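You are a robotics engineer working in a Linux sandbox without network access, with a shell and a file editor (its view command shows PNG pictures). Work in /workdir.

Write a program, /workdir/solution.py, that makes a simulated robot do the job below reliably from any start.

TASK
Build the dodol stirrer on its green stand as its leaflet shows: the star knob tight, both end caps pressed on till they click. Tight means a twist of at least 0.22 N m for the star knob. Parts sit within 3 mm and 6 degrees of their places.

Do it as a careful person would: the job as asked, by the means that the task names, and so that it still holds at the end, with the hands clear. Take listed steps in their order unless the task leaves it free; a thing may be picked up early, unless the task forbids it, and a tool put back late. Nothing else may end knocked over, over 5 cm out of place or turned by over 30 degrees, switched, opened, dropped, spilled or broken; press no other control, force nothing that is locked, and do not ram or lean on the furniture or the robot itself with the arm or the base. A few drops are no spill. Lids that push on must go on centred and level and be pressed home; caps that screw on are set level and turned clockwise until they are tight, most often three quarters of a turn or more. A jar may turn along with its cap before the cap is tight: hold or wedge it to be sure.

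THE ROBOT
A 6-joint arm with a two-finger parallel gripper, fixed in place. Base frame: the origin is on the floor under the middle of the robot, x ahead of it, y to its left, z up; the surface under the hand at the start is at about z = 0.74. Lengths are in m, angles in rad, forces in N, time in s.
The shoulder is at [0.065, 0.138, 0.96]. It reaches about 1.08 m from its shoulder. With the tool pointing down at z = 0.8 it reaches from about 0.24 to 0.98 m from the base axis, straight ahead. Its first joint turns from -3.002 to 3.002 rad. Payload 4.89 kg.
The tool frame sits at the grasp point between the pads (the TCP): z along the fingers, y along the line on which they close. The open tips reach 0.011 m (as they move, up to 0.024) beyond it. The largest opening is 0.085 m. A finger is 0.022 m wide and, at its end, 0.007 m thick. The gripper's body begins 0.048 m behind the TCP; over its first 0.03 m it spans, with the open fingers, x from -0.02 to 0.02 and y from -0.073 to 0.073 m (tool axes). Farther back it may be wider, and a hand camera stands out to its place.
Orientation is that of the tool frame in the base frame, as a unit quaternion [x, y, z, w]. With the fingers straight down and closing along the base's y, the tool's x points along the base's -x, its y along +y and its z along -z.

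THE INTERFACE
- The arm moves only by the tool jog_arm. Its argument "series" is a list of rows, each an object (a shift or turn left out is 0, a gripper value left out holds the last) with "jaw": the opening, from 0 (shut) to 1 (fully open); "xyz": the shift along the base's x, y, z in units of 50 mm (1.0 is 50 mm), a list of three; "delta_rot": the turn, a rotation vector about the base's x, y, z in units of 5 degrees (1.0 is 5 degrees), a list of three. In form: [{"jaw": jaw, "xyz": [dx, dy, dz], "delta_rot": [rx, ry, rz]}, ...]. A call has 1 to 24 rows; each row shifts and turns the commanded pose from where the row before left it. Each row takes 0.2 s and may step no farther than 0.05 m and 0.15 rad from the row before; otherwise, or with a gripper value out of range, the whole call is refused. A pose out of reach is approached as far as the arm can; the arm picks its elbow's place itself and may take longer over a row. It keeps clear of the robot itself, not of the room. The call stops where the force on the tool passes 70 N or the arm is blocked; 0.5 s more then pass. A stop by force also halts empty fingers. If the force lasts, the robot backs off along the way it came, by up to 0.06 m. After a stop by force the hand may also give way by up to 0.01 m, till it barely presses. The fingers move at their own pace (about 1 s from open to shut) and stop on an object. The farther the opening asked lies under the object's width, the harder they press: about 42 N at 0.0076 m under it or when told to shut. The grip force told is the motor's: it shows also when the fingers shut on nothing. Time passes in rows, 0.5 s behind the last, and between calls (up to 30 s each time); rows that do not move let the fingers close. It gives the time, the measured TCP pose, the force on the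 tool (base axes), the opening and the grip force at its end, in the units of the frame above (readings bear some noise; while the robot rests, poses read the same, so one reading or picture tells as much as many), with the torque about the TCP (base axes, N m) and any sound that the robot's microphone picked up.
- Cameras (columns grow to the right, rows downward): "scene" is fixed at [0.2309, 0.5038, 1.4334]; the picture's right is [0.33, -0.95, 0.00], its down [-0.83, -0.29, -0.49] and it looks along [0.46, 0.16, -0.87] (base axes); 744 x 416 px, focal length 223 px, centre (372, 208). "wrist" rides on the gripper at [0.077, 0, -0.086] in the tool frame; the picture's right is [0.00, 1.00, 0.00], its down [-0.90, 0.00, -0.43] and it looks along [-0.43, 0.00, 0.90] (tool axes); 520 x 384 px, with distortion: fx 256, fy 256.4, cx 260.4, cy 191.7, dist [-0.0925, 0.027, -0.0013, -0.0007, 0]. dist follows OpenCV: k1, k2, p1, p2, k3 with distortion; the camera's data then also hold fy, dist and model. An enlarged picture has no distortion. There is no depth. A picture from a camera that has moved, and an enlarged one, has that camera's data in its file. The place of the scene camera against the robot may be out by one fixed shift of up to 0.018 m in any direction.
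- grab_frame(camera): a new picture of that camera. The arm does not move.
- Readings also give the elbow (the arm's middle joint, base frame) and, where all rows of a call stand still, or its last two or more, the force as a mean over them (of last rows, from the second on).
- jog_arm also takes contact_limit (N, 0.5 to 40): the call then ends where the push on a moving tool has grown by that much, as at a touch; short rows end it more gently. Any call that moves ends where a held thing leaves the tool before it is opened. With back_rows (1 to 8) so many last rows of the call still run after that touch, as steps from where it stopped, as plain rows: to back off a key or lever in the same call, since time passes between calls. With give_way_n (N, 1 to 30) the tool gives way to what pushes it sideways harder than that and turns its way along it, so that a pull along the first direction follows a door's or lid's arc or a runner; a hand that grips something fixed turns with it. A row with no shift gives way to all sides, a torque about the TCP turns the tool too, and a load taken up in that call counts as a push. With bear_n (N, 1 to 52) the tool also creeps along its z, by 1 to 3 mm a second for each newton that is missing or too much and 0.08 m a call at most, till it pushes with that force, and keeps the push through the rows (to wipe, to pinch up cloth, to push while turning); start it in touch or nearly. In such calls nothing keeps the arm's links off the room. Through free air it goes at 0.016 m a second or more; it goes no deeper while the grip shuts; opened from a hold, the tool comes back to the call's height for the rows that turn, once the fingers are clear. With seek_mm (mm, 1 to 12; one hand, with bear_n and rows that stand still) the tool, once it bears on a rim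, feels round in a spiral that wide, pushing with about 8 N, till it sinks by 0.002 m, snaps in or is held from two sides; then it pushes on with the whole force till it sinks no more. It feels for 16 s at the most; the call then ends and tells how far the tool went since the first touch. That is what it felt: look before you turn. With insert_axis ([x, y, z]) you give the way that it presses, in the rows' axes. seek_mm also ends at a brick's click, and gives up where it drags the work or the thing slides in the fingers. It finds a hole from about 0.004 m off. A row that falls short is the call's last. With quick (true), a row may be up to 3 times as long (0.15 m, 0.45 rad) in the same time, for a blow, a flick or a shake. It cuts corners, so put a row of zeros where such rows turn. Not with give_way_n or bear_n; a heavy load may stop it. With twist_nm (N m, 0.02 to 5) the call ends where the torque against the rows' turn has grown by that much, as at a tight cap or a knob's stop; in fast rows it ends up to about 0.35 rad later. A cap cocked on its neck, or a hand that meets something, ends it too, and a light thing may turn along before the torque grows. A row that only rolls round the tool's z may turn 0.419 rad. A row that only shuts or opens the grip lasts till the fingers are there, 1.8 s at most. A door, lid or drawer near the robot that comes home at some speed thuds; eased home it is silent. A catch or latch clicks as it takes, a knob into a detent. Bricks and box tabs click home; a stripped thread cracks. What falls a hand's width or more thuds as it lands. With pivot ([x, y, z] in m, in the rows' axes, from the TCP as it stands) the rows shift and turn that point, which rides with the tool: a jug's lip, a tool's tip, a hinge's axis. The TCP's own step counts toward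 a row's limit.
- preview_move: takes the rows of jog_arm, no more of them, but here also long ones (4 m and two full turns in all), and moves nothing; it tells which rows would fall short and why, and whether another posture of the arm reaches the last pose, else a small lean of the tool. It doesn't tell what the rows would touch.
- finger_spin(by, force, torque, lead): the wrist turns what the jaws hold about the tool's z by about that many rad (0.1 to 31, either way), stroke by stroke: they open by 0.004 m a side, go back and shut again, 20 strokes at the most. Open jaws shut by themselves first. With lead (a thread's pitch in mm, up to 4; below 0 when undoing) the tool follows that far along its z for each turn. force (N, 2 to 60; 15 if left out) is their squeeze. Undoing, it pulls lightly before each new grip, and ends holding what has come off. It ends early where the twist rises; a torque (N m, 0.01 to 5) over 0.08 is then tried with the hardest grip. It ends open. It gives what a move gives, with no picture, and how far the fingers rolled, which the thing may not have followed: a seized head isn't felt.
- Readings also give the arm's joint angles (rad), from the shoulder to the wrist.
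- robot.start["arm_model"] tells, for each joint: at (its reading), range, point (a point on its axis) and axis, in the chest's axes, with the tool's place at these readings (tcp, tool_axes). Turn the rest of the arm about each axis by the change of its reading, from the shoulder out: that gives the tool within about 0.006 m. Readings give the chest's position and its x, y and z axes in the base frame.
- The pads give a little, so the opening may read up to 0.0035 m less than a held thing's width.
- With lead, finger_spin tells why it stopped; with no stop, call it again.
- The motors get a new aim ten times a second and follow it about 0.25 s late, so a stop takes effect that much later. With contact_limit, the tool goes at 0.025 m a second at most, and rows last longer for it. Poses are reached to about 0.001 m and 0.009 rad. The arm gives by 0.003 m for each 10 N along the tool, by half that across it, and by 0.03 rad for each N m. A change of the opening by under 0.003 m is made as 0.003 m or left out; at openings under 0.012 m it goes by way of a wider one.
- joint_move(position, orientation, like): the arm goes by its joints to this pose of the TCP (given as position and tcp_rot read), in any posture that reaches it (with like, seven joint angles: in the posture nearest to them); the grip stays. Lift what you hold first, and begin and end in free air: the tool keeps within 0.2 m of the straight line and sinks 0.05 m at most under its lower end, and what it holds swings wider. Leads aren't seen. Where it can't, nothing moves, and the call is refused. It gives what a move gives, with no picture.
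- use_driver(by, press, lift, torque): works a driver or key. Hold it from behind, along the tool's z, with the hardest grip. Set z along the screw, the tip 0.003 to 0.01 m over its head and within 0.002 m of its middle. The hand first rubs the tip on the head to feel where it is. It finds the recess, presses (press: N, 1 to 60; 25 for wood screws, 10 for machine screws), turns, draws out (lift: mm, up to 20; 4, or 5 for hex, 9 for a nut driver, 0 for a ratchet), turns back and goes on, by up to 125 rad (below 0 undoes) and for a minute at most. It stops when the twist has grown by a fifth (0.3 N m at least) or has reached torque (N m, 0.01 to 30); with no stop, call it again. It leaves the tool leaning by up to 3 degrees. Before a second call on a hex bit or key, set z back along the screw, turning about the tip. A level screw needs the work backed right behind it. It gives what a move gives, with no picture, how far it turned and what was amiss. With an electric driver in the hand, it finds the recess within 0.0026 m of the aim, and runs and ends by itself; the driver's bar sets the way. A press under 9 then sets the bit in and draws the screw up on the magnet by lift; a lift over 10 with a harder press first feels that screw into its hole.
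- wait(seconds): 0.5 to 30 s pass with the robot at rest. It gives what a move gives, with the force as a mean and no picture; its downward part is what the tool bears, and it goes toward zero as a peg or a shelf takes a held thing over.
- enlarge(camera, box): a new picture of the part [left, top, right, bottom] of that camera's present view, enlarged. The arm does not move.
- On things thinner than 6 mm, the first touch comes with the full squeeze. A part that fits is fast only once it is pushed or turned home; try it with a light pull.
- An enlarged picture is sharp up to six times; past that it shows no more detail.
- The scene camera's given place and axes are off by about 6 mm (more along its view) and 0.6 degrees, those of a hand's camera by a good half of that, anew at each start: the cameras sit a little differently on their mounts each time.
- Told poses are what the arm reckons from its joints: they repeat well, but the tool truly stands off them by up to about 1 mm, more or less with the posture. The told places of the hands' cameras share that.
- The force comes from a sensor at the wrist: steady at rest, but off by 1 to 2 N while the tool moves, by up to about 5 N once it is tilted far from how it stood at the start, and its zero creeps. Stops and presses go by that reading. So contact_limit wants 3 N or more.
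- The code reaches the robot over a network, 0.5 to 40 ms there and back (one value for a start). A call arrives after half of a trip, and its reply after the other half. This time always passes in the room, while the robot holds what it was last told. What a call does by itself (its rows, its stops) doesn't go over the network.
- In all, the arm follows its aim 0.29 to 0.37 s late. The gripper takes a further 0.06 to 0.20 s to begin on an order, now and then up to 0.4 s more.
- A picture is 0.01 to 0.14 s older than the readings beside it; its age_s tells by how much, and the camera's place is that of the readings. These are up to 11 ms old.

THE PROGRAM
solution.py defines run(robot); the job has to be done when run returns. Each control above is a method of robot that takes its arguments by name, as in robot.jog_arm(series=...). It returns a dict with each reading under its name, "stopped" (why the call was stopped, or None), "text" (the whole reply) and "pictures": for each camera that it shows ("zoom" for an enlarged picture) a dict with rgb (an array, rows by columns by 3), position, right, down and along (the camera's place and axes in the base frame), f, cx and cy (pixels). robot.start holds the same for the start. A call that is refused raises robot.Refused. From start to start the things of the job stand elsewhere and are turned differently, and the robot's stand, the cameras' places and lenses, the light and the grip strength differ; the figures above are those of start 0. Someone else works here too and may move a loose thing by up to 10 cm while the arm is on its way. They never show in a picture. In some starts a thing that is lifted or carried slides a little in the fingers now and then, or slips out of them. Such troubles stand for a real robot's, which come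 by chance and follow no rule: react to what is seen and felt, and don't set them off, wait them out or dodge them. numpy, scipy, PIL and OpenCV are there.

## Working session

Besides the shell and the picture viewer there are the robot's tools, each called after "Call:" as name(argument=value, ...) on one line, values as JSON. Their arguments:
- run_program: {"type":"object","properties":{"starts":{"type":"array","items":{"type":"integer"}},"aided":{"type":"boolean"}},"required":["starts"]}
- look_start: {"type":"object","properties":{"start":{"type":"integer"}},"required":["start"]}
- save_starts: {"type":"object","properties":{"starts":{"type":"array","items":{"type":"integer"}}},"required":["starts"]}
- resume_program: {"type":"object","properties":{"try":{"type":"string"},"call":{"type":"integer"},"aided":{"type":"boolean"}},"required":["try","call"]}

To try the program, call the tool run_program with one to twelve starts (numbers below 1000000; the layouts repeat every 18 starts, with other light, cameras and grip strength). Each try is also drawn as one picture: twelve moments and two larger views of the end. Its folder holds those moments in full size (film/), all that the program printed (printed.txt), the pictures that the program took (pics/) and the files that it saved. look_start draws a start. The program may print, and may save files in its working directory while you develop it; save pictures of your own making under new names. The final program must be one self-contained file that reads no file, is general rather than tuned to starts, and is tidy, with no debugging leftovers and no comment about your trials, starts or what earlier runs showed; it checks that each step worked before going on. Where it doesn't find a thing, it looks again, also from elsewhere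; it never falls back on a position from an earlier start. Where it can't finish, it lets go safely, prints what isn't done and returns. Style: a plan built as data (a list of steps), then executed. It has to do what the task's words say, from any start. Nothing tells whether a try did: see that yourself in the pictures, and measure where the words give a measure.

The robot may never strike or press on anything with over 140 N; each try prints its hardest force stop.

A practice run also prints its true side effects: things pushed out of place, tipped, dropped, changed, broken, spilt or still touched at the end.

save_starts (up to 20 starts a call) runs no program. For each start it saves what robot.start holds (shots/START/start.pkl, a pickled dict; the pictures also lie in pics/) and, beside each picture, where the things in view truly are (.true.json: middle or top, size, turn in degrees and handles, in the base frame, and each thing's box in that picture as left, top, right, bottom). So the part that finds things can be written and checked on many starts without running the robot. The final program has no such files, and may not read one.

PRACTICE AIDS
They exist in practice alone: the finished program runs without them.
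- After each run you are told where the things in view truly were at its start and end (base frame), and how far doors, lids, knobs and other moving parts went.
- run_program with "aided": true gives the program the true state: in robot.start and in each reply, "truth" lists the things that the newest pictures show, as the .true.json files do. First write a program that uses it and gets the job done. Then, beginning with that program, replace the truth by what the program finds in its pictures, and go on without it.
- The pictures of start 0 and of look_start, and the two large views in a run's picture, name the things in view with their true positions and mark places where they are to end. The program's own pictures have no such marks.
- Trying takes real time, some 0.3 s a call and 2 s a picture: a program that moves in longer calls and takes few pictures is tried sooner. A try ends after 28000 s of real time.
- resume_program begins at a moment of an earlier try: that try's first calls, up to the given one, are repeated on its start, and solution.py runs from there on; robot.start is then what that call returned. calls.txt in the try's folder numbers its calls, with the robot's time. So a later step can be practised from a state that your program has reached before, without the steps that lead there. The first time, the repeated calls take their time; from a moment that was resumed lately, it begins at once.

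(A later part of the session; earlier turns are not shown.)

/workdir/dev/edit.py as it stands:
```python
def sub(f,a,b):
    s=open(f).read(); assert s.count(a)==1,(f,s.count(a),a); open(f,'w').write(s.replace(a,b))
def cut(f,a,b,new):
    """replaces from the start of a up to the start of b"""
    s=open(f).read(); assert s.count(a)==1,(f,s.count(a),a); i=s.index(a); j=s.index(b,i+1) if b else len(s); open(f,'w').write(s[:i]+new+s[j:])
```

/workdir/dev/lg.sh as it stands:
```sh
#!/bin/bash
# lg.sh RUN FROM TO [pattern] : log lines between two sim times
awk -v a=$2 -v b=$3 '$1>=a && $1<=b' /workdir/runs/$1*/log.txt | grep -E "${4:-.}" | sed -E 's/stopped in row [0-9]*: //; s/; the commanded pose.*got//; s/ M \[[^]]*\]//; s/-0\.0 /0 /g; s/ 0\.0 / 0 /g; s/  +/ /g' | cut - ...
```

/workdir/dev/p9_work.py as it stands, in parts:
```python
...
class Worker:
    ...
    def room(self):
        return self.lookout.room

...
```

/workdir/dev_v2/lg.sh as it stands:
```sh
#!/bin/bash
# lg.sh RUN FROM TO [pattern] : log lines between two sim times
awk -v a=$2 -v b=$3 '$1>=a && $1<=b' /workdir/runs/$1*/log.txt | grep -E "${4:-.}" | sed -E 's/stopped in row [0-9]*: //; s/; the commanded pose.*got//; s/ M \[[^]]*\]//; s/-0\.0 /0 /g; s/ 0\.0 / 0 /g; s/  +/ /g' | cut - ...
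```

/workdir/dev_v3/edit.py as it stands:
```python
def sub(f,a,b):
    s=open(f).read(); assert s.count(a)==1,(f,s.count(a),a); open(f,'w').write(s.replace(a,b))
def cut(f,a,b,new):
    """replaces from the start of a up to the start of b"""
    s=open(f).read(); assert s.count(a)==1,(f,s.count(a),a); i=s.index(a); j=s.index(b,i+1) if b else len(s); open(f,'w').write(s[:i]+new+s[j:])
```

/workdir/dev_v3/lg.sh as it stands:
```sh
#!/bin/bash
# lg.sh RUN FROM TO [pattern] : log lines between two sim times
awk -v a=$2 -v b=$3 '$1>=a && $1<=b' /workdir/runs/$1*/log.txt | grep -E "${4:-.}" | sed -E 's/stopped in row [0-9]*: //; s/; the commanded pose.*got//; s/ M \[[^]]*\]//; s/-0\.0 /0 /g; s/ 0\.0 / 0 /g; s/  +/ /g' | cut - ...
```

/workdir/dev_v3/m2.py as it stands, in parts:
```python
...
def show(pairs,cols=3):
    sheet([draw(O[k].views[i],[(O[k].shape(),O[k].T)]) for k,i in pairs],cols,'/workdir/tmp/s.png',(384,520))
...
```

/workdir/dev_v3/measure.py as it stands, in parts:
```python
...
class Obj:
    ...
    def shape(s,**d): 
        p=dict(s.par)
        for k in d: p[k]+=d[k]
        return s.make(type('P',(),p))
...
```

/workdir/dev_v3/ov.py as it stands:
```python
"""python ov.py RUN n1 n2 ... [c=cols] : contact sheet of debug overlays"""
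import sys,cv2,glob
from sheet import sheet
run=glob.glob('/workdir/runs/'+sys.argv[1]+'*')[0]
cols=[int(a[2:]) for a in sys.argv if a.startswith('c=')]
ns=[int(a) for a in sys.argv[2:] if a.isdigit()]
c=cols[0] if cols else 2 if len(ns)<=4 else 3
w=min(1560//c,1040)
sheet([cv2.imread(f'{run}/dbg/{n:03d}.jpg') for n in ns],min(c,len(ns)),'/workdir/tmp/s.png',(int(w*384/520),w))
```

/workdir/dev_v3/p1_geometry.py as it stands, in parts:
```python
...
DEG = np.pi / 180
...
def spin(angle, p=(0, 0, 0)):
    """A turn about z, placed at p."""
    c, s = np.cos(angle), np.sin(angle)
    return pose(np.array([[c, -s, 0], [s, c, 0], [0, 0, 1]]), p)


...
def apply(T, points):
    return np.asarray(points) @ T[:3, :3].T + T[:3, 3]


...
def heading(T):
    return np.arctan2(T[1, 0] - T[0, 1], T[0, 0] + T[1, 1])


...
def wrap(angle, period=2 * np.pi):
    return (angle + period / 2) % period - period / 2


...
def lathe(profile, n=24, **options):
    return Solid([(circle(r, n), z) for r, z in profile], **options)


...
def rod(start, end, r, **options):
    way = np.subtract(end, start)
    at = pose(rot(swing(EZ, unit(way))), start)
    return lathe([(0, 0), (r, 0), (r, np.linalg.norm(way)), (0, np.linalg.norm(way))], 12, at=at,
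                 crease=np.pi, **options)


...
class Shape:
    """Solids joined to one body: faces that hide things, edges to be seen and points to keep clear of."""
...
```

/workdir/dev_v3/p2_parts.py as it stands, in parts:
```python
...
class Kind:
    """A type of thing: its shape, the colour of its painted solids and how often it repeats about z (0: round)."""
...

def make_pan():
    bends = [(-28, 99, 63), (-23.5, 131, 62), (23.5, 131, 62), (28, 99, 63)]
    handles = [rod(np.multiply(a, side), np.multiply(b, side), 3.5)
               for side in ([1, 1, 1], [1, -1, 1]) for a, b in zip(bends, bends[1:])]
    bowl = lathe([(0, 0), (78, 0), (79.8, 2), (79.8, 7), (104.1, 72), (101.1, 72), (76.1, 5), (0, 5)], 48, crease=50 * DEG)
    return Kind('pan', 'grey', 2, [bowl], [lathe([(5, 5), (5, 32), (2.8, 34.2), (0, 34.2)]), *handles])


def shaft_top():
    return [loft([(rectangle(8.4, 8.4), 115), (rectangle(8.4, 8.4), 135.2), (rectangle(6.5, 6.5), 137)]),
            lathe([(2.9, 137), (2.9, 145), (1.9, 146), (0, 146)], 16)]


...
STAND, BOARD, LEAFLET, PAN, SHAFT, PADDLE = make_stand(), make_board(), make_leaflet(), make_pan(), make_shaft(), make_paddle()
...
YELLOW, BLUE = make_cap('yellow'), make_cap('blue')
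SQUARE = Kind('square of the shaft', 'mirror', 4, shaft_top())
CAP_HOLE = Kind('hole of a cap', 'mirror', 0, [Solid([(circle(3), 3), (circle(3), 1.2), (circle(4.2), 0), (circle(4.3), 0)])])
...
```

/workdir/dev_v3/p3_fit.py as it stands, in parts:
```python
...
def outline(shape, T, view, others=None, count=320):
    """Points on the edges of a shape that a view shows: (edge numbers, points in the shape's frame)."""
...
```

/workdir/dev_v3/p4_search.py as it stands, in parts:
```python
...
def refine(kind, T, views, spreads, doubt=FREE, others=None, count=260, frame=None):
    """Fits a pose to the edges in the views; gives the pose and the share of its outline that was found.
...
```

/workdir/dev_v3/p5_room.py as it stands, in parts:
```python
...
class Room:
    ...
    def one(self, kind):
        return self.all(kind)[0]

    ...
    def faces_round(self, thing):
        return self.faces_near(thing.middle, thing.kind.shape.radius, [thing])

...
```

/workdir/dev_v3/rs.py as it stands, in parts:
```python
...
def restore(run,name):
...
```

Call:
run_program(starts=[18,19,30,32,26,27], aided=true)

```text
start 18: the program ran to its end; ended at 1720 s after 1195 calls; force stops 0; side effects: none; picture: runs/014_start18/film.png
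truly, at the start (base frame, m): stirrer pan middle [0.135, 0.727, 0.776], turned 58.0 degrees; paddle shaft middle [0.76, 0.54, 0.813], turned -129.0 degrees; stirrer paddle middle [0.446, 0.652, 0.756], turned 52.0 degrees; stirrer paddle middle [0.391, 0.59, 0.756], turned 56.0 degrees; stirrer paddle middle [0.667, 0.166, 0.751], turned -84.0 degrees; gear arm middle [0.269, 0.336, 0.786], turned -128.0 degrees; brass bush middle [0.539, 0.434, 0.753], turned -137.0 degrees; large gear middle [0.434, 0.274, 0.756], turned 146.0 degrees; small gear middle [0.566, 0.56, 0.779], turned 169.0 degrees; crank middle [0.64, 0.358, 0.772], turned -110.0 degrees; star knob middle [0.471, 0.515, 0.763], turned -138.0 degrees; yellow end cap middle [0.817, 0.269, 0.748], turned 113.0 degrees; blue end cap middle [0.498, 0.395, 0.748], turned 77.0 degrees; stirrer parts board middle [0.651, 0.354, 0.769], turned -45.0 degrees
truly, at the end (base frame, m): stirrer pan middle [0.418, 0.614, 0.792], turned 45.0 degrees; paddle shaft middle [0.76, 0.54, 0.813], turned -129.0 degrees; stirrer paddle middle [0.087, 0.536, 0.746], turned 89.0 degrees; stirrer paddle middle [0.626, 0.449, 0.782], turned 133.0 degrees; stirrer paddle middle [0.667, 0.166, 0.751], turned -84.0 degrees; gear arm middle [0.269, 0.336, 0.786], turned -128.0 degrees; brass bush middle [0.539, 0.434, 0.753], turned -137.0 degrees; large gear middle [0.434, 0.275, 0.756], turned 146.0 degrees; small gear middle [0.566, 0.56, 0.779], turned 169.0 degrees; crank middle [0.64, 0.359, 0.772], turned -110.0 degrees; star knob middle [0.197, 0.514, 0.753], turned -90.0 degrees; blue end cap middle [0.498, 0.395, 0.748], turned 77.0 degrees; stirrer leaflet middle [0.554, 0.788, 0.873], turned -46.0 degrees
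Stopped: the pan does not get to its place. Not done: pan, paddle shaft, paddle, paddle, paddle, gear arm, star knob, brass bush, large gear, small gear, crank, yellow end cap, blue end cap
sim 1720 s, real 2505 s, cpu 99 s, 484 MB, troubles 6

start 19: the program ran to its end; ended at 1506 s after 1081 calls; force stops 0; side effects: none; picture: runs/014_start19/film.png
truly, at the start (base frame, m): stirrer pan middle [0.01, 0.856, 0.776], turned -121.0 degrees; paddle shaft middle [0.711, 0.447, 0.821], turned -137.0 degrees; stirrer paddle middle [0.573, 0.459, 0.754], turned 36.0 degrees; stirrer paddle middle [0.326, 0.538, 0.753], turned 78.0 degrees; stirrer paddle middle [0.668, 0.605, 0.752], turned 41.0 degrees; gear arm middle [0.165, 0.489, 0.786], turned 139.0 degrees; brass bush middle [0.535, 0.398, 0.759], turned 80.0 degrees; large gear middle [0.315, 0.327, 0.751], turned 64.0 degrees; small gear middle [0.456, 0.319, 0.777], turned -28.0 degrees; crank middle [0.475, 0.519, 0.764], turned -138.0 degrees; star knob middle [0.444, 0.198, 0.753], turned -8.0 degrees; yellow end cap middle [0.567, 0.188, 0.748], turned -145.0 degrees; blue end cap middle [0.673, 0.279, 0.748], turned -9.0 degrees
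truly, at the end (base frame, m): stirrer pan middle [0.349, 0.682, 0.786], turned 136.0 degrees; paddle shaft middle [0.36, 0.671, 0.828], turned -46.0 degrees; stirrer paddle middle [0.303, 0.67, 0.789], turned -166.0 degrees; gear arm middle [0.406, 0.626, 0.891], turned -45.0 degrees; large gear middle [0.349, 0.682, 0.881], turned 45.0 degrees; small gear middle [0.393, 0.639, 0.899], turned -30.0 degrees; crank middle [0.38, 0.616, 0.938], turned -120.0 degrees; star knob middle [0.45, 0.582, 0.872], turned -86.0 degrees; yellow end cap middle [0.35, 0.682, 0.9], turned -81.0 degrees; blue end cap middle [0.393, 0.639, 0.936], turned 73.0 degrees; stirrer leaflet middle [0.436, 0.928, 0.873], turned -46.0 degrees; stirrer parts board middle [0.578, 0.423, 0.769], turned -45.0 degrees
sim 1505 s, real 2111 s, cpu 97 s, 509 MB, troubles 5

start 30: the program ran to its end; ended at 1353 s after 949 calls; force stops 0; side effects: none; picture: runs/014_start30/film.png
truly, at the start (base frame, m): stirrer pan middle [0.195, 0.808, 0.776], turned 140.0 degrees; paddle shaft middle [0.821, 0.406, 0.821], turned 128.0 degrees; stirrer paddle middle [0.795, 0.505, 0.746], turned -134.0 degrees; stirrer paddle middle [0.438, 0.537, 0.756], turned 96.0 degrees; stirrer paddle middle [0.497, 0.583, 0.756], turned 107.0 degrees; gear arm middle [0.323, 0.43, 0.786], turned 131.0 degrees; brass bush middle [0.766, 0.137, 0.751], turned 139.0 degrees; large gear middle [0.531, 0.186, 0.756], turned 18.0 degrees; small gear middle [0.494, 0.043, 0.769], turned -160.0 degrees; crank middle [0.75, 0.256, 0.772], turned -165.0 degrees; star knob middle [0.425, 0.316, 0.753], turned -151.0 degrees; yellow end cap middle [0.659, 0.497, 0.749], turned 46.0 degrees;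 blue end cap middle [0.52, 0.48, 0.758], turned 3.0 degrees
truly, at the end (base frame, m): stirrer pan middle [0.457, 0.576, 0.786], turned 18.0 degrees; paddle shaft middle [0.821, 0.406, 0.821], turned 128.0 degrees; stirrer paddle middle [0.795, 0.505, 0.746], turned -134.0 degrees; stirrer paddle middle [0.661, 0.413, 0.782], turned 135.0 degrees; stirrer paddle middle [0.128, 0.557, 0.746], turned 135.0 degrees; gear arm middle [0.323, 0.43, 0.786], turned 131.0 degrees; large gear middle [0.531, 0.186, 0.756], turned 18.0 degrees; small gear middle [0.494, 0.043, 0.769], turned -160.0 degrees; star knob middle [0.425, 0.316, 0.753], turned -151.0 degrees; yellow end cap middle [0.659, 0.497, 0.749], turned 46.0 degrees; blue end cap middle [0.032, 0.635, 0.748], turned -115.0 degrees; stirrer leaflet middle [0.611, 0.752, 0.873], turned -45.0 degrees; stirrer parts board middle [0.686, 0.318, 0.769], turned -45.0 degrees
Stopped: no steady view of the pan. Not done: pan, paddle shaft, paddle, paddle, paddle, gear arm, star knob, brass bush, large gear, small gear, crank, yellow end cap, blue end cap
sim 1353 s, real 1975 s, cpu 77 s, 459 MB, troubles 6

start 32: the program ran to its end; ended at 1329 s after 983 calls; force stops 0; side effects: none; picture: runs/014_start32/film.png
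truly, at the start (base frame, m): stirrer pan middle [0.182, 0.707, 0.776], turned -36.0 degrees; paddle shaft middle [0.856, 0.448, 0.821], turned -139.0 degrees; stirrer paddle middle [0.595, 0.631, 0.756], turned -58.0 degrees; stirrer paddle middle [0.658, 0.288, 0.754], turned -15.0 degrees; stirrer paddle middle [0.449, 0.597, 0.756], turned 90.0 degrees; gear arm middle [0.367, 0.417, 0.786], turned -57.0 degrees; brass bush middle [0.513, 0.157, 0.751], turned 160.0 degrees; large gear middle [0.601, 0.37, 0.759], turned -47.0 degrees; small gear middle [0.534, 0.071, 0.769], turned 7.0 degrees; crank middle [0.467, 0.241, 0.764], turned 121.0 degrees; star knob middle [0.507, 0.659, 0.763], turned -107.0 degrees; yellow end cap middle [0.516, 0.433, 0.748], turned -165.0 degrees; blue end cap middle [0.524, 0.532, 0.758], turned -76.0 degrees
truly, at the end (base frame, m): stirrer pan middle [0.456, 0.646, 0.786], turned -17.0 degrees; paddle shaft middle [0.856, 0.448, 0.821], turned -139.0 degrees; stirrer paddle middle [0.271, 0.557, 0.746], turned 45.0 degrees; stirrer paddle middle [-0.008, 0.691, 0.746], turned 90.0 degrees; gear arm middle [0.367, 0.417, 0.786], turned -57.0 degrees; large gear middle [0.601, 0.37, 0.759], turned -47.0 degrees; star knob middle [0.196, 0.505, 0.753], turned -90.0 degrees; stirrer leaflet middle [0.611, 0.823, 0.873], turned -45.0 degrees; stirrer parts board middle [0.733, 0.404, 0.769], turned -47.0 degrees
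Stopped: no steady view of the pan. Not done: pan, paddle shaft, paddle, paddle, paddle, gear arm, star knob, brass bush, large gear, small gear, crank, yellow end cap, blue end cap
sim 1328 s, real 1883 s, cpu 84 s, 425 MB, troubles 6

start 26: the program ran to its end; ended at 1626 s after 1150 calls; force stops 0; side effects: none; picture: runs/014_start26/film.png
truly, at the start (base frame, m): stirrer pan middle [0.643, 0.539, 0.776], turned -92.0 degrees; paddle shaft middle [0.89, -0.231, 0.821], turned 0.0 degrees; stirrer paddle middle [0.68, 0.001, 0.746], turned -76.0 degrees; stirrer paddle middle [0.731, -0.321, 0.746], turned 74.0 degrees; stirrer paddle middle [0.888, 0.048, 0.756], turned 152.0 degrees; gear arm middle [0.606, 0.251, 0.786], turned -122.0 degrees; brass bush middle [0.627, -0.007, 0.751], turned -49.0 degrees; large gear middle [0.519, -0.2, 0.751], turned 77.0 degrees; small gear middle [0.666, -0.138, 0.777], turned 159.0 degrees; crank middle [0.777, 0.034, 0.774], turned -119.0 degrees; star knob middle [0.742, -0.218, 0.761], turned -178.0 degrees; yellow end cap middle [0.541, 0.061, 0.748], turned 125.0 degrees; blue end cap middle [0.945, 0.126, 0.749], turned 87.0 degrees
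truly, at the end (base frame, m): stirrer pan middle [0.83, 0.187, 0.788], turned 21.0 degrees; paddle shaft middle [0.899, -0.23, 0.821], turned 0.0 degrees; stirrer paddle middle [0.68, 0.001, 0.746], turned -76.0 degrees; stirrer paddle middle [0.731, -0.321, 0.746], turned 74.0 degrees; stirrer paddle middle [0.869, -0.075, 0.782], turned 89.0 degrees; gear arm middle [0.606, 0.251, 0.786], turned -122.0 degrees; brass bush middle [0.627, -0.007, 0.751], turned -49.0 degrees; large gear middle [0.531, -0.235, 0.751], turned 73.0 degrees; small gear middle [0.675, -0.137, 0.777], turned 158.0 degrees; crank middle [0.777, 0.034, 0.774], turned -119.0 degrees; star knob middle [0.751, -0.217, 0.761], turned -179.0 degrees; yellow end cap middle [0.541, 0.061, 0.748], turned 125.0 degrees; blue end cap middle [0.54, 0.364, 0.749], turned 22.0 degrees; stirrer leaflet middle [1.054, 0.215, 0.873], turned -90.0 degrees; stirrer parts board middle [0.819, -0.159, 0.769], turned -90.0 degrees
Stopped: no steady view of the pan. Not done: pan, paddle shaft, paddle, paddle, paddle, gear arm, star knob, brass bush, large gear, small gear, crank, yellow end cap, blue end cap
sim 1626 s, real 2549 s, cpu 81 s, 573 MB, troubles 6

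start 27: the program ran to its end; ended at 1221 s after 878 calls; force stops 0; side effects: none; picture: runs/014_start27/film.png
truly, at the start (base frame, m): stirrer pan middle [0.171, 0.796, 0.776], turned -94.0 degrees; paddle shaft middle [0.864, 0.301, 0.786], turned -159.0 degrees; stirrer paddle middle [0.457, 0.615, 0.756], turned -43.0 degrees; stirrer paddle middle [0.477, 0.391, 0.75], turned 25.0 degrees; stirrer paddle middle [0.688, 0.298, 0.754], turned 114.0 degrees; gear arm middle [0.348, 0.527, 0.786], turned -49.0 degrees; brass bush middle [0.796, 0.245, 0.751], turned -47.0 degrees; large gear middle [0.573, 0.359, 0.759], turned -47.0 degrees; small gear middle [0.42, 0.327, 0.769], turned 120.0 degrees; crank middle [0.639, 0.467, 0.772], turned -4.0 degrees; star knob middle [0.319, 0.463, 0.753], turned -49.0 degrees; yellow end cap middle [0.507, 0.171, 0.748], turned 88.0 degrees; stirrer parts board middle [0.705, 0.393, 0.769], turned -47.0 degrees
truly, at the end (base frame, m): stirrer pan middle [0.457, 0.648, 0.786], turned -43.0 degrees; paddle shaft middle [0.864, 0.301, 0.786], turned -159.0 degrees; stirrer paddle middle [0.684, 0.488, 0.782], turned 134.0 degrees; stirrer paddle middle [0.477, 0.391, 0.75], turned 25.0 degrees; stirrer paddle middle [0.688, 0.298, 0.754], turned 114.0 degrees; gear arm middle [0.197, 0.554, 0.786], turned -90.0 degrees; brass bush middle [0.796, 0.245, 0.751], turned -47.0 degrees; large gear middle [0.573, 0.359, 0.759], turned -47.0 degrees; small gear middle [0.42, 0.327, 0.769], turned 120.0 degrees; crank middle [0.639, 0.467, 0.772], turned -4.0 degrees; star knob middle [0.319, 0.463, 0.753], turned -49.0 degrees; yellow end cap middle [0.507, 0.171, 0.748], turned 88.0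 degrees; stirrer leaflet middle [0.532, 0.877, 0.873], turned -40.0 degrees; stirrer parts board middle [0.705, 0.393, 0.769], turned -47.0 degrees
Stopped: no steady view of the pan. Not done: pan, paddle shaft, paddle, paddle, paddle, gear arm, star knob, brass bush, large gear, small gear, crank, yellow end cap, blue end cap
sim 1221 s, real 1848 s, cpu 73 s, 454 MB, troubles 6
```

```bash
cd /workdir/dev; ./lg.sh 014_start27 0 420 "pan" | head -50; echo; ./lg.sh 014_start26 0 1700 "verify pan|TROUBLE" | head -30
```

```text
 25 found pan 0.63 <-305.2 -96.1 0 h130.6 t0.0> level
 85 confirm pan 0.84 0.83 #16
 142 pick pan 0.28 w 10.0 slant 0 to <0 0 10.0 h0.0 t0.0> True
 150 observe pan 0.77 0.76 2.1 #32
 158 hold pan 0.76 (-0.2 -0.3 0 | 0.1 0.1 -0.0) or 0.76 (-0.3 -0.2 0.1 | 0.2 0.2 -0.0) 10.0 ERR 1 1 -0 y-1 t0 #33
 160 hold pan 0.87 (0.1 -0.1 0 | 0 0.1 -0.0) or 0.89 (0.0 -0.1 0.2 | 0 0.2 0.0) 9.5 ERR 1 1 -1 y3 t0 #34
 163 hold pan 0.87 (0 0 0 | 0 0 -0.0) or 0.88 (-0.1 0 0.1 | 0 0.1 0.0) 9.5 ERR 0 -0 0 y3 t0 #36
 174 verify pan 0.89 (0.7 -0.5 0.1 | -0.4 0 -74.5) ERR 1 -0 0 y-72 t0 #38
 174 pick pan 0.25 w 10.0 slant 0 to <0 0 10.0 h0.0 t0.0> True
 179 observe pan 0.79 0.71 3.7 #39
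 179 pick pan 0.27 w 10.0 slant 0 to <0 0 10.0 h0.0 t0.0> True
 184 observe pan 0.8 0.8 4.4 #40
 184 pick pan 0.27 w 10.0 slant 0 to <0 0 10.0 h0.0 t0.0> True
 185 observe pan 0.81 0.8 4.4 #41
 185 TROUBLE pan no steady view of the pan
 206 confirm pan 0.79 0.8 #42
 209 pick pan 0.25 w 10.0 slant 0 to <0 0 10.0 h0.0 t0.0> True
 214 observe pan 0.7 0.61 4.7 #45
 214 pick pan 0.27 w 10.0 slant 0 to <0 0 10.0 h0.0 t0.0> True
 216 observe pan 0.85 0.78 2.9 #46
 224 hold pan 0.89 (-0.2 -0.2 0 | 0 0 0.0) or 0.92 (-0.4 -0.2 0 | 0.1 0.1 0.0) 10.0 ERR 1 -0 0 y-65 t0 #47
 227 hold pan 0.81 (-0.2 -0.1 0 | 0 0.0 0.0) or 0.8 (-0.3 0 0.2 | 0 0.2 -0.1) 9.5 ERR 0 0 0 y-64 t0 #48
 229 hold pan 0.81 (0.1 -0.1 0 | 0 0 0.0) or 0.83 (0.2 -0.1 0.3 | 0 -0.2 0.0) 9.5 ERR 2 0 -0 y-64 t0 #50
 243 verify pan 0.89 (0.4 0.5 -0.2 | -0.4 0 -83.1) ERR 1 -1 -0 y33 t0 #52
 243 pick pan 0.25 w 10.0 slant 0 to <0 0 10.0 h0.0 t0.0> True
 248 observe pan 0.75 0.66 4.3 #53
 248 pick pan 0.26 w 10.0 slant 0 to <0 0 10.0 h0.0 t0.0> True
 250 observe pan 0.73 0.66 6.4 #54
 250 pick pan 0.25 w 10.0 slant 0 to <0 0 10.0 h0.0 t0.0> True
 251 observe pan 0.71 0.62 1.9 #55
 259 hold pan 0.79 (-0.1 -0.2 0 | 0 0.1 0.0) or 0.82 (-0.2 -0.2 0.4 | 0.1 0.3 -0.0) 10.0 ERR 1 -0 0 y39 t0 #56
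 262 hold pan 0.88 (0.0 -0.1 0 | 0 0.1 0.0) or 0.9 (-0.2 -0.1 0.2 | 0 0.4 0.0) 9.5 ERR 1 -1 -0 y41 t0 #57
 265 hold pan 0.88 (0.0 -0.1 0 | 0 0 0.0) or 0.89 (-0.1 -0.1 0.2 | 0 0.2 0.0) 9.5 ERR 0 1 -0 y40 t0 #59
 276 verify pan 0.88 (0.9 0 -0.1 | -0.4 0.1 -70.9) ERR 2 0 -0 y-30 t0 #61
 276 pick pan 0.25 w 10.0 slant 0 to <0 0 10.0 h0.0 t0.0> True
 282 observe pan 0.85 0.77 7.2 #62
 282 pick pan 0.26 w 10.0 slant 0 to <0 0 10.0 h0.0 t0.0> True
 284 observe pan 0.86 0.79 2.2 #63
 291 hold pan 0.93 (0 -0.2 0 | 0.1 0 0.0) or 0.89 (0.3 -0.2 0.6 | 0.1 -0.5 0.0) 9.5 ERR 1 0 0 y-32 t0 #64
 294 hold pan 0.84 (0.0 -0.2 0 | 0.1 0 0.0) or 0.82 (0.1 -0.1 0.1 | 0 -0.1 0.1) 10.0 ERR 1 -0 -0 y-31 t-1 #65
 296 hold pan 0.82 (-0.1 -0.1 0 | 0 0.0 0.0) or 0.79 (0.1 0 0.2 | 0 -0.2 0.0) 10.0 ERR 1 0 0 y-31 t0 #67
 310 verify pan 0.9 (0.1 -0.1 0.1 | -0.4 0.1 -77.5) ERR 2 -1 0 y71 t0 #69
 310 pick pan 0.25 w 10.0 slant 0 to <0 0 10.0 h0.0 t0.0> True
 315 observe pan 0.81 0.73 4.7 #70
 315 pick pan 0.26 w 10.0 slant 0 to <0 0 10.0 h0.0 t0.0> True
 318 observe pan 0.7 0.64 10.5 #71
 318 pick pan 0.26 w 10.0 slant 0 to <0 0 10.0 h0.0 t0.0> True
 319 observe pan 0.69 0.64 2.0 #72
 326 hold pan 0.75 (0.0 -0.3 0 | 0.1 0.1 0.0) or 0.78 (-0.1 -0.3 0 | 0.2 0.4 0.0) 10.0 ERR 0 0 0 y77 t0 #73
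 329 hold pan 0.88 (0.1 -0.1 0 | 0 0.0 0.0) or 0.92 (0.0 -0.1 0 | 0 0.2 -0.0) 10.0 ERR 1 0 -1 y75 t0 #74

 223 verify pan 0.89 (0.7 -0.1 0.4 | -0.4 0.3 -81.9) ERR 1 -0 0 y-82 t0 #46
 370 verify pan 0.61 (-0.6 0.2 6.1 | -0.9 -0.3 87.8) ERR 2 0 1 y-0 t-3 #62
 400 verify pan 0.89 (0.6 0.3 0.3 | -0.4 0.3 -82.7) ERR 1 0 0 y-86 t0 #70
 414 TROUBLE pan a part slipped in the fingers
 425 verify pan 0.9 (-0.2 0.5 0.1 | -0.3 0.3 -68.5) ERR 1 -1 0 y-71 t0 #72
 483 verify pan 0.89 (0.7 0.9 0.3 | -0.3 0.3 -73.9) ERR 1 1 0 y38 t0 #88
 516 verify pan 0.88 (0.8 1.5 0.4 | -0.3 0.4 -68.7) ERR 1 0 0 y-27 t0 #97
 548 verify pan 0.9 (0.4 0.8 0.2 | -0.3 0.3 -68.8) ERR 0 -0 0 y-90 t0 #105
 687 verify pan 0.3 (-1.3 0.2 12.9 | -0.2 -0.8 12.3) ERR 6 1 5 y-80 t-5 #121
 687 TROUBLE pan the pan is not to be seen in its place
 829 verify pan 0.63 (-0.6 0.5 5.8 | 0.3 -0.8 -74.6) ERR 2 0 -0 y0 t-3 #137
 860 verify pan 0.89 (0.3 -0.6 0.1 | -0.3 0.3 -65.6) ERR 0 -1 0 y-64 t0 #145
 894 verify pan 0.9 (0.2 -0.6 0.1 | -0.3 0.3 -69.2) ERR 0 -1 0 y49 t0 #152
 924 verify pan 0.9 (0.5 0.2 0.9 | -0.3 0.3 -69.8) ERR 0 -0 1 y-21 t0 #160
 956 verify pan 0.9 (0.0 0.2 0.2 | -0.3 0.3 -66.7) ERR 1 -0 0 y-84 t0 #168
 956 TROUBLE pan the pan does not get to its place
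1121 verify pan 0.62 (-0.7 0.1 6.2 | 0.3 -0.9 -87.5) ERR 2 0 1 y1 t-3 #186
1152 verify pan 0.9 (0.6 0.1 0.3 | -0.4 0.3 -71.9) ERR 1 -0 0 y-74 t0 #194
1233 verify pan 0.9 (0.8 0 0.4 | -0.3 0.3 -68.9) ERR -0 -0 0 y43 t0 #205
1266 verify pan 0.9 (0.1 0.1 0.1 | -0.3 0.3 -69.6) ERR 0 -0 0 y-22 t0 #213
1299 verify pan 0.88 (1.5 0.4 0.3 | -0.3 0.3 -66.7) ERR 1 0 0 y-87 t0 #220
1299 TROUBLE pan the pan does not get to its place
1466 verify pan 0.6 (-0.7 -0.3 6.1 | 0 -1.1 -91.3) ERR 2 -0 1 y1 t-3 #238
1496 verify pan 0.85 (0.7 0.9 0.6 | 0.3 0.4 85.7) ERR 1 1 1 y84 t0 #246
1503 TROUBLE pan no steady view of the pan
1614 verify pan 0.93 (0.2 0 1.7 | 0.3 -0.8 -68.9) ERR 1 -0 -0 y0 t-0 #263
1622 TROUBLE pan no steady view of the pan
```

```bash
cd /workdir/dev; cat > e33.py <<'E'
from edit import *
cut('p2_parts.py','def make_pan():','def shaft_top():','''def pan_handles():
    bends = [(-28, 99, 63), (-23.5, 131, 62), (23.5, 131, 62), (28, 99, 63)]
    return [rod(np.multiply(a, side), np.multiply(b, side), 3.5) for side in ([1, 1, 1], [1, -1, 1]) for a, b in zip(bends, bends[1:])]


def make_pan():
    bowl = lathe([(0, 0), (78, 0), (79.8, 2), (79.8, 7), (104.1, 72), (101.1, 72), (76.1, 5), (0, 5)], 48, crease=50 * DEG)
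    return Kind('pan', 'grey', 2, [bowl], [lathe([(5, 5), (5, 32), (2.8, 34.2), (0, 34.2)]), *pan_handles()])


''')
sub('p2_parts.py',"SQUARE = Kind(","HANDLES = Kind('handles of the pan', 'mirror', 2, pan_handles())\nSQUARE = Kind(")
E
python e33.py; cat > t25.py <<'E'
from rs import *
import re
def heading_fit(w,view,T,th):
    others=np.r_[w.room.faces_round(th)]
    out=[]
    for a in np.arange(-90,90,3):
        G=T@spin(a*DEG)
        F,s=refine(HANDLES,G,[view],[3,1.5,0.9],np.array([1e-6,1e-6,0.03,1e-6,1e-6,1e-6]),others,120)
        n=len(outline(HANDLES.shape,F,view,others,2000)[0])
        out.append((s,n,heading(F)))
    return np.array(out)
for run in ('014_start18','014_start19','014_start26','014_start27','014_start30','014_start32'):
    ns=[int(l.split('#')[-1]) for l in open(f'/workdir/runs/{run}/log.txt') if 'verify pan' in l][:6]
    for n in ns:
        w=restore(run,n); T=w.show[0][1]; th=w.room.one(PAN); t0=time.time()
        tr=[t for t in w.D['truth'] if t['name']=='stirrer pan'][0]
        o=heading_fit(w,w.view,T,th); err=wrap(o[:,2]-tr['yaw']*DEG,np.pi)/DEG
        sc=(o[:,0]-0.25)*o[:,1]/o[:,1].max(); k=sc.argmax(); far=np.abs(wrap(o[:,2]-o[k,2],np.pi))>6*DEG
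        print(run,n,'err %.1f'%err[k],'sup %.2f'%o[k,0],'n %d/%d'%(o[k,1],o[:,1].max()),'score %.2f next %.2f'%(sc[k],sc[far].max()),'next sup %.2f'%o[far,0].max(),'%.1fs'%(time.time()-t0))
E
python t25.py; python ov.py 014_start27 38 52 61 69 > /dev/null
```

```text
014_start18 44 err 0.0 sup 0.41 n 314/320 score 0.16 next -0.06 next sup 0.13 0.7s
014_start18 52 err -0.1 sup 0.37 n 306/318 score 0.12 next -0.05 next sup 0.13 0.7s
014_start18 60 err 0.7 sup 0.38 n 320/320 score 0.13 next -0.06 next sup 0.15 0.7s
014_start18 69 err -0.1 sup 0.42 n 314/318 score 0.17 next -0.05 next sup 0.13 0.7s
014_start18 76 err -0.2 sup 0.47 n 127/320 score 0.09 next -0.06 next sup 0.11 0.7s
014_start18 86 err -0.1 sup 0.38 n 315/319 score 0.13 next -0.05 next sup 0.12 0.7s
014_start19 26 err -0.4 sup 0.38 n 313/320 score 0.13 next -0.06 next sup 0.15 0.6s
014_start19 35 err -0.4 sup 0.37 n 314/319 score 0.12 next -0.06 next sup 0.14 0.7s
014_start19 49 err 0.6 sup 0.33 n 291/319 score 0.07 next -0.05 next sup 0.15 0.6s
014_start19 57 err -0.0 sup 0.37 n 314/320 score 0.11 next -0.06 next sup 0.13 0.6s
014_start19 66 err 1.0 sup 0.48 n 125/319 score 0.09 next -0.06 next sup 0.12 0.7s
014_start19 73 err -0.5 sup 0.40 n 314/318 score 0.15 next -0.05 next sup 0.16 0.6s
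014_start26 46 err -0.3 sup 0.42 n 318/320 score 0.16 next -0.05 next sup 0.14 0.7s
014_start26 62 err 0.8 sup 0.42 n 139/323 score 0.07 next -0.04 next sup 0.15 0.8s
014_start26 70 err 0.2 sup 0.40 n 311/319 score 0.14 next -0.06 next sup 0.14 0.8s
014_start26 72 err 0.3 sup 0.40 n 315/320 score 0.14 next -0.05 next sup 0.14 0.7s
014_start26 88 err -0.2 sup 0.40 n 288/320 score 0.14 next -0.03 next sup 0.18 0.8s
014_start26 97 err 0.7 sup 0.38 n 285/321 score 0.12 next -0.04 next sup 0.15 0.6s
014_start27 38 err 0.0 sup 0.41 n 314/317 score 0.16 next -0.06 next sup 0.15 0.6s
014_start27 52 err -0.7 sup 0.40 n 308/318 score 0.15 next -0.05 next sup 0.14 0.6s
014_start27 61 err 0.4 sup 0.40 n 291/317 score 0.14 next -0.05 next sup 0.13 0.6s
014_start27 69 err 0.3 sup 0.42 n 311/317 score 0.17 next -0.05 next sup 0.12 0.6s
014_start27 78 err 2.2 sup 0.43 n 141/316 score 0.08 next -0.05 next sup 0.14 0.7s
014_start27 86 err 0.5 sup 0.40 n 311/317 score 0.15 next -0.06 next sup 0.15 0.6s
014_start30 44 err 0.4 sup 0.43 n 314/318 score 0.17 next -0.06 next sup 0.17 0.6s
014_start30 66 err 1.1 sup 0.40 n 123/321 score 0.06 next -0.05 next sup 0.12 0.6s
014_start30 74 err 0.4 sup 0.41 n 313/318 score 0.16 next -0.04 next sup 0.15 0.6s
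014_start30 77 err 0.4 sup 0.41 n 313/319 score 0.15 next -0.05 next sup 0.15 0.6s
014_start30 95 err -0.1 sup 0.43 n 142/319 score 0.08 next -0.04 next sup 0.15 0.6s
014_start30 103 err 0.1 sup 0.41 n 313/320 score 0.15 next -0.05 next sup 0.16 0.6s
014_start32 48 err 0.1 sup 0.45 n 313/316 score 0.20 next -0.04 next sup 0.17 0.7s
014_start32 59 err 0.5 sup 0.47 n 279/318 score 0.20 next -0.04 next sup 0.17 1.1s
014_start32 66 err 0.5 sup 0.40 n 295/317 score 0.14 next -0.04 next sup 0.16 0.7s
014_start32 75 err 0.2 sup 0.38 n 313/315 score 0.13 next -0.05 next sup 0.17 0.6s
014_start32 82 err 0.1 sup 0.58 n 137/318 score 0.14 next -0.04 next sup 0.14 0.6s
014_start32 89 err 0.6 sup 0.45 n 308/317 score 0.20 next -0.04 next sup 0.19 0.6s
```

View /workdir/tmp/s.png

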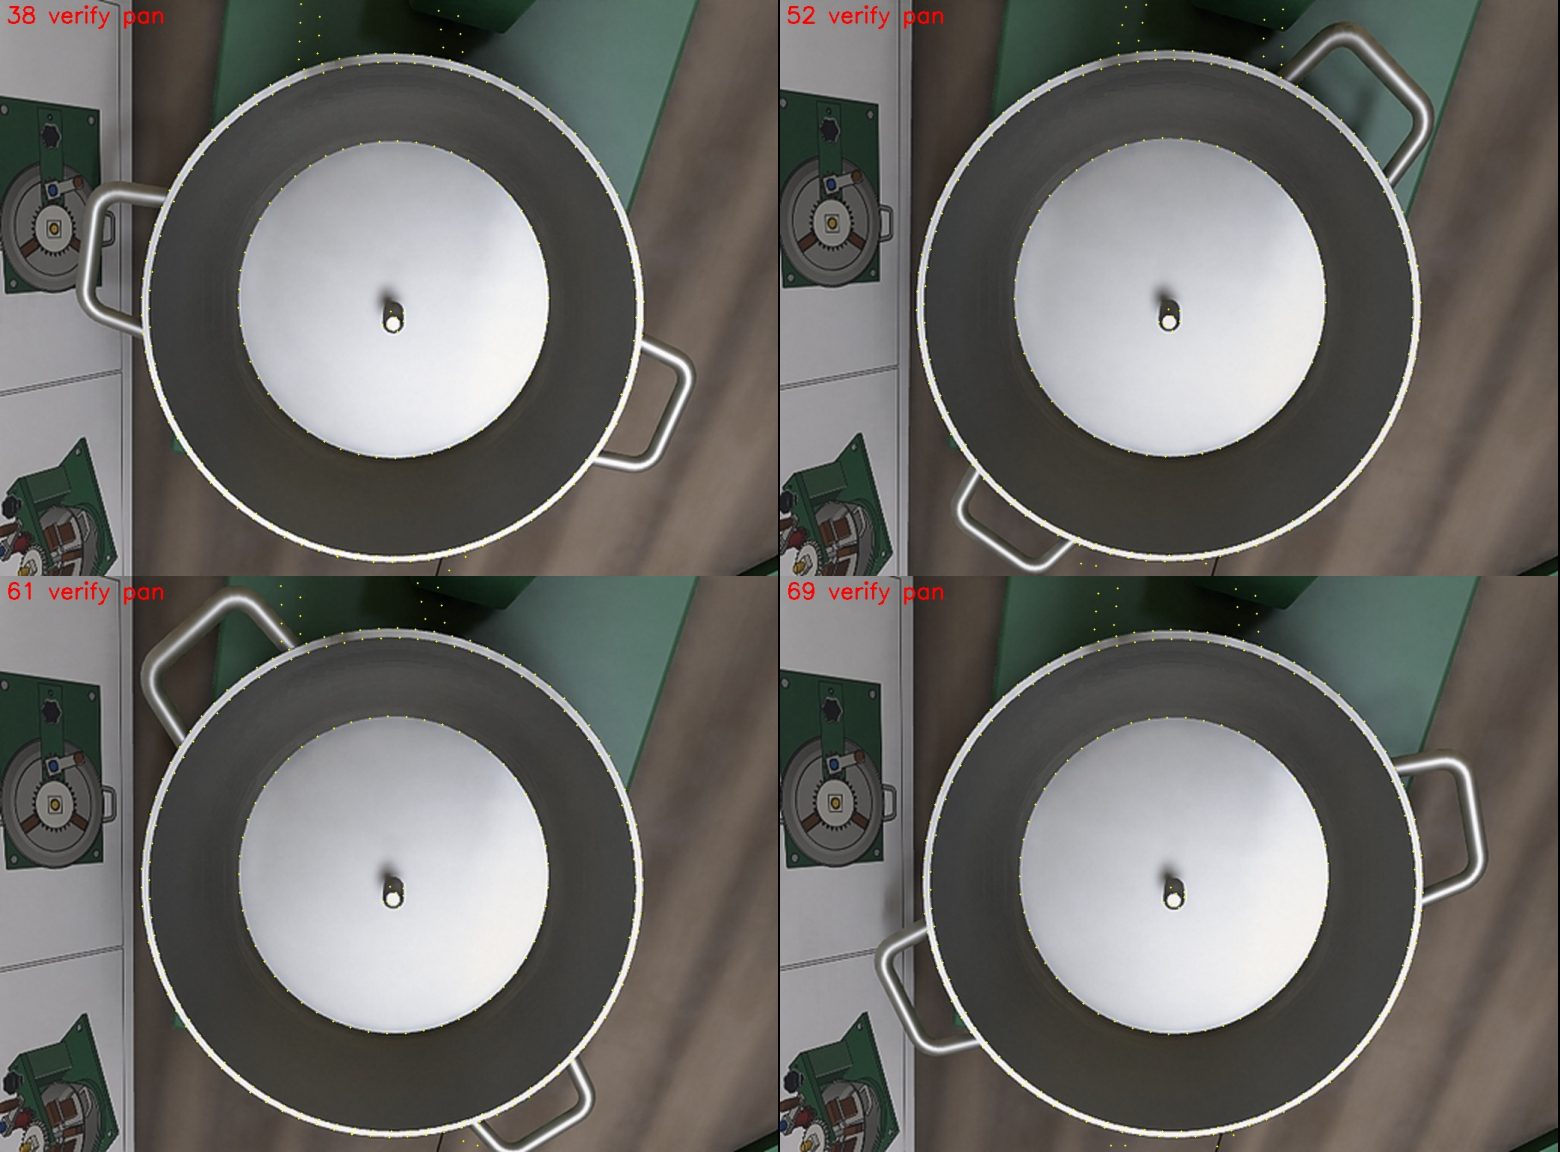

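```bash
cd /workdir/dev; cat > t26.py <<'E'
from rs import *
data=[]
for run,n in (('014_start27',38),('014_start27',69),('014_start32',48),('014_start30',44),('014_start19',26),('014_start26',46),('014_start18',44)):
    w=restore(run,n); T=w.show[0][1]; tr=[t for t in w.D['truth'] if t['name']=='stirrer pan'][0]
    T=spin(tr['yaw']*DEG,(*T[:2,3],0.75)); data.append((w.view,T,apply(T,Shape(make_pan().shape.solids[0]).faces) if 0 else None))
def make(p):
    x0,y0,x1,y1,x2,y2,z,r=p
    b=[(-x0,y0,z),(-x1,y1,z),(-x2,y2,z),(x2,y2,z),(x1,y1,z),(x0,y0,z)]
    return Kind('h','mirror',2,[rod(np.multiply(a,s),np.multiply(c,s),r) for s in ([1,1,1],[1,-1,1]) for a,c in zip(b,b[1:])])
def score(p):
    k=make(p); return np.mean([refine(k,T,[v],[1.5,0.9],np.array([1e-6,1e-6,0.01,1e-6,1e-6,1e-6]),None,200)[1] for v,T,_ in data])
p=np.array([28,104,24.5,126,20,131,62,3.5]); best=score(p); print(best)
for step in (3,2,1,1,0.5):
    for i in (0,2,3,4,5,6,7):
        for d in (step,-step):
            while True:
                q=p.copy(); q[i]+=d*(0.3 if i==7 else 1); s=score(q)
                if s>best: best,p=s,q
                else: break
    print(p,best,flush=True)
E
timeout 550 python t26.py; grep -n "def rod" -A12 p1_geometry.py
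```

```text
0.4312301546761096
[ 28.  104.   24.5 123.   17.  128.   65.    3.5] 0.496582312690283
[ 26.  104.   24.5 123.   17.  128.   65.    3.5] 0.4991734886797156
[ 26.  104.   24.5 122.   17.  128.   64.    2.9] 0.5095977210534076
[ 25.  104.   23.5 122.   17.  127.   66.    2.9] 0.5750013451481045
[ 25.5 104.   23.  122.5  17.5 126.5  67.    2.9] 0.6017684522038508
173:def rod(start, end, r, **options):
174-    way = np.subtract(end, start)
175-    at = pose(rot(swing(EZ, unit(way))), start)
176-    return lathe([(0, 0), (r, 0), (r, np.linalg.norm(way)), (0, np.linalg.norm(way))], 12, at=at,
177-                 crease=np.pi, **options)
178-
179-
180-def mouth(outline, z, at=None):
181-    """The rim of a hole in a face that looks up: an edge to be seen, with no body."""
182-    rim = Solid([(1.01 * outline, z), (outline, z), (outline, z - 0.01)], at=at)
183-    rim.faces = rim.faces[:0]
184-    flat = np.linalg.norm(rim.edges[:, 1] - rim.edges[:, 0], axis=1) > 2e-5
185-    rim.edges, rim.creased = rim.edges[flat], rim.creased[flat]
```

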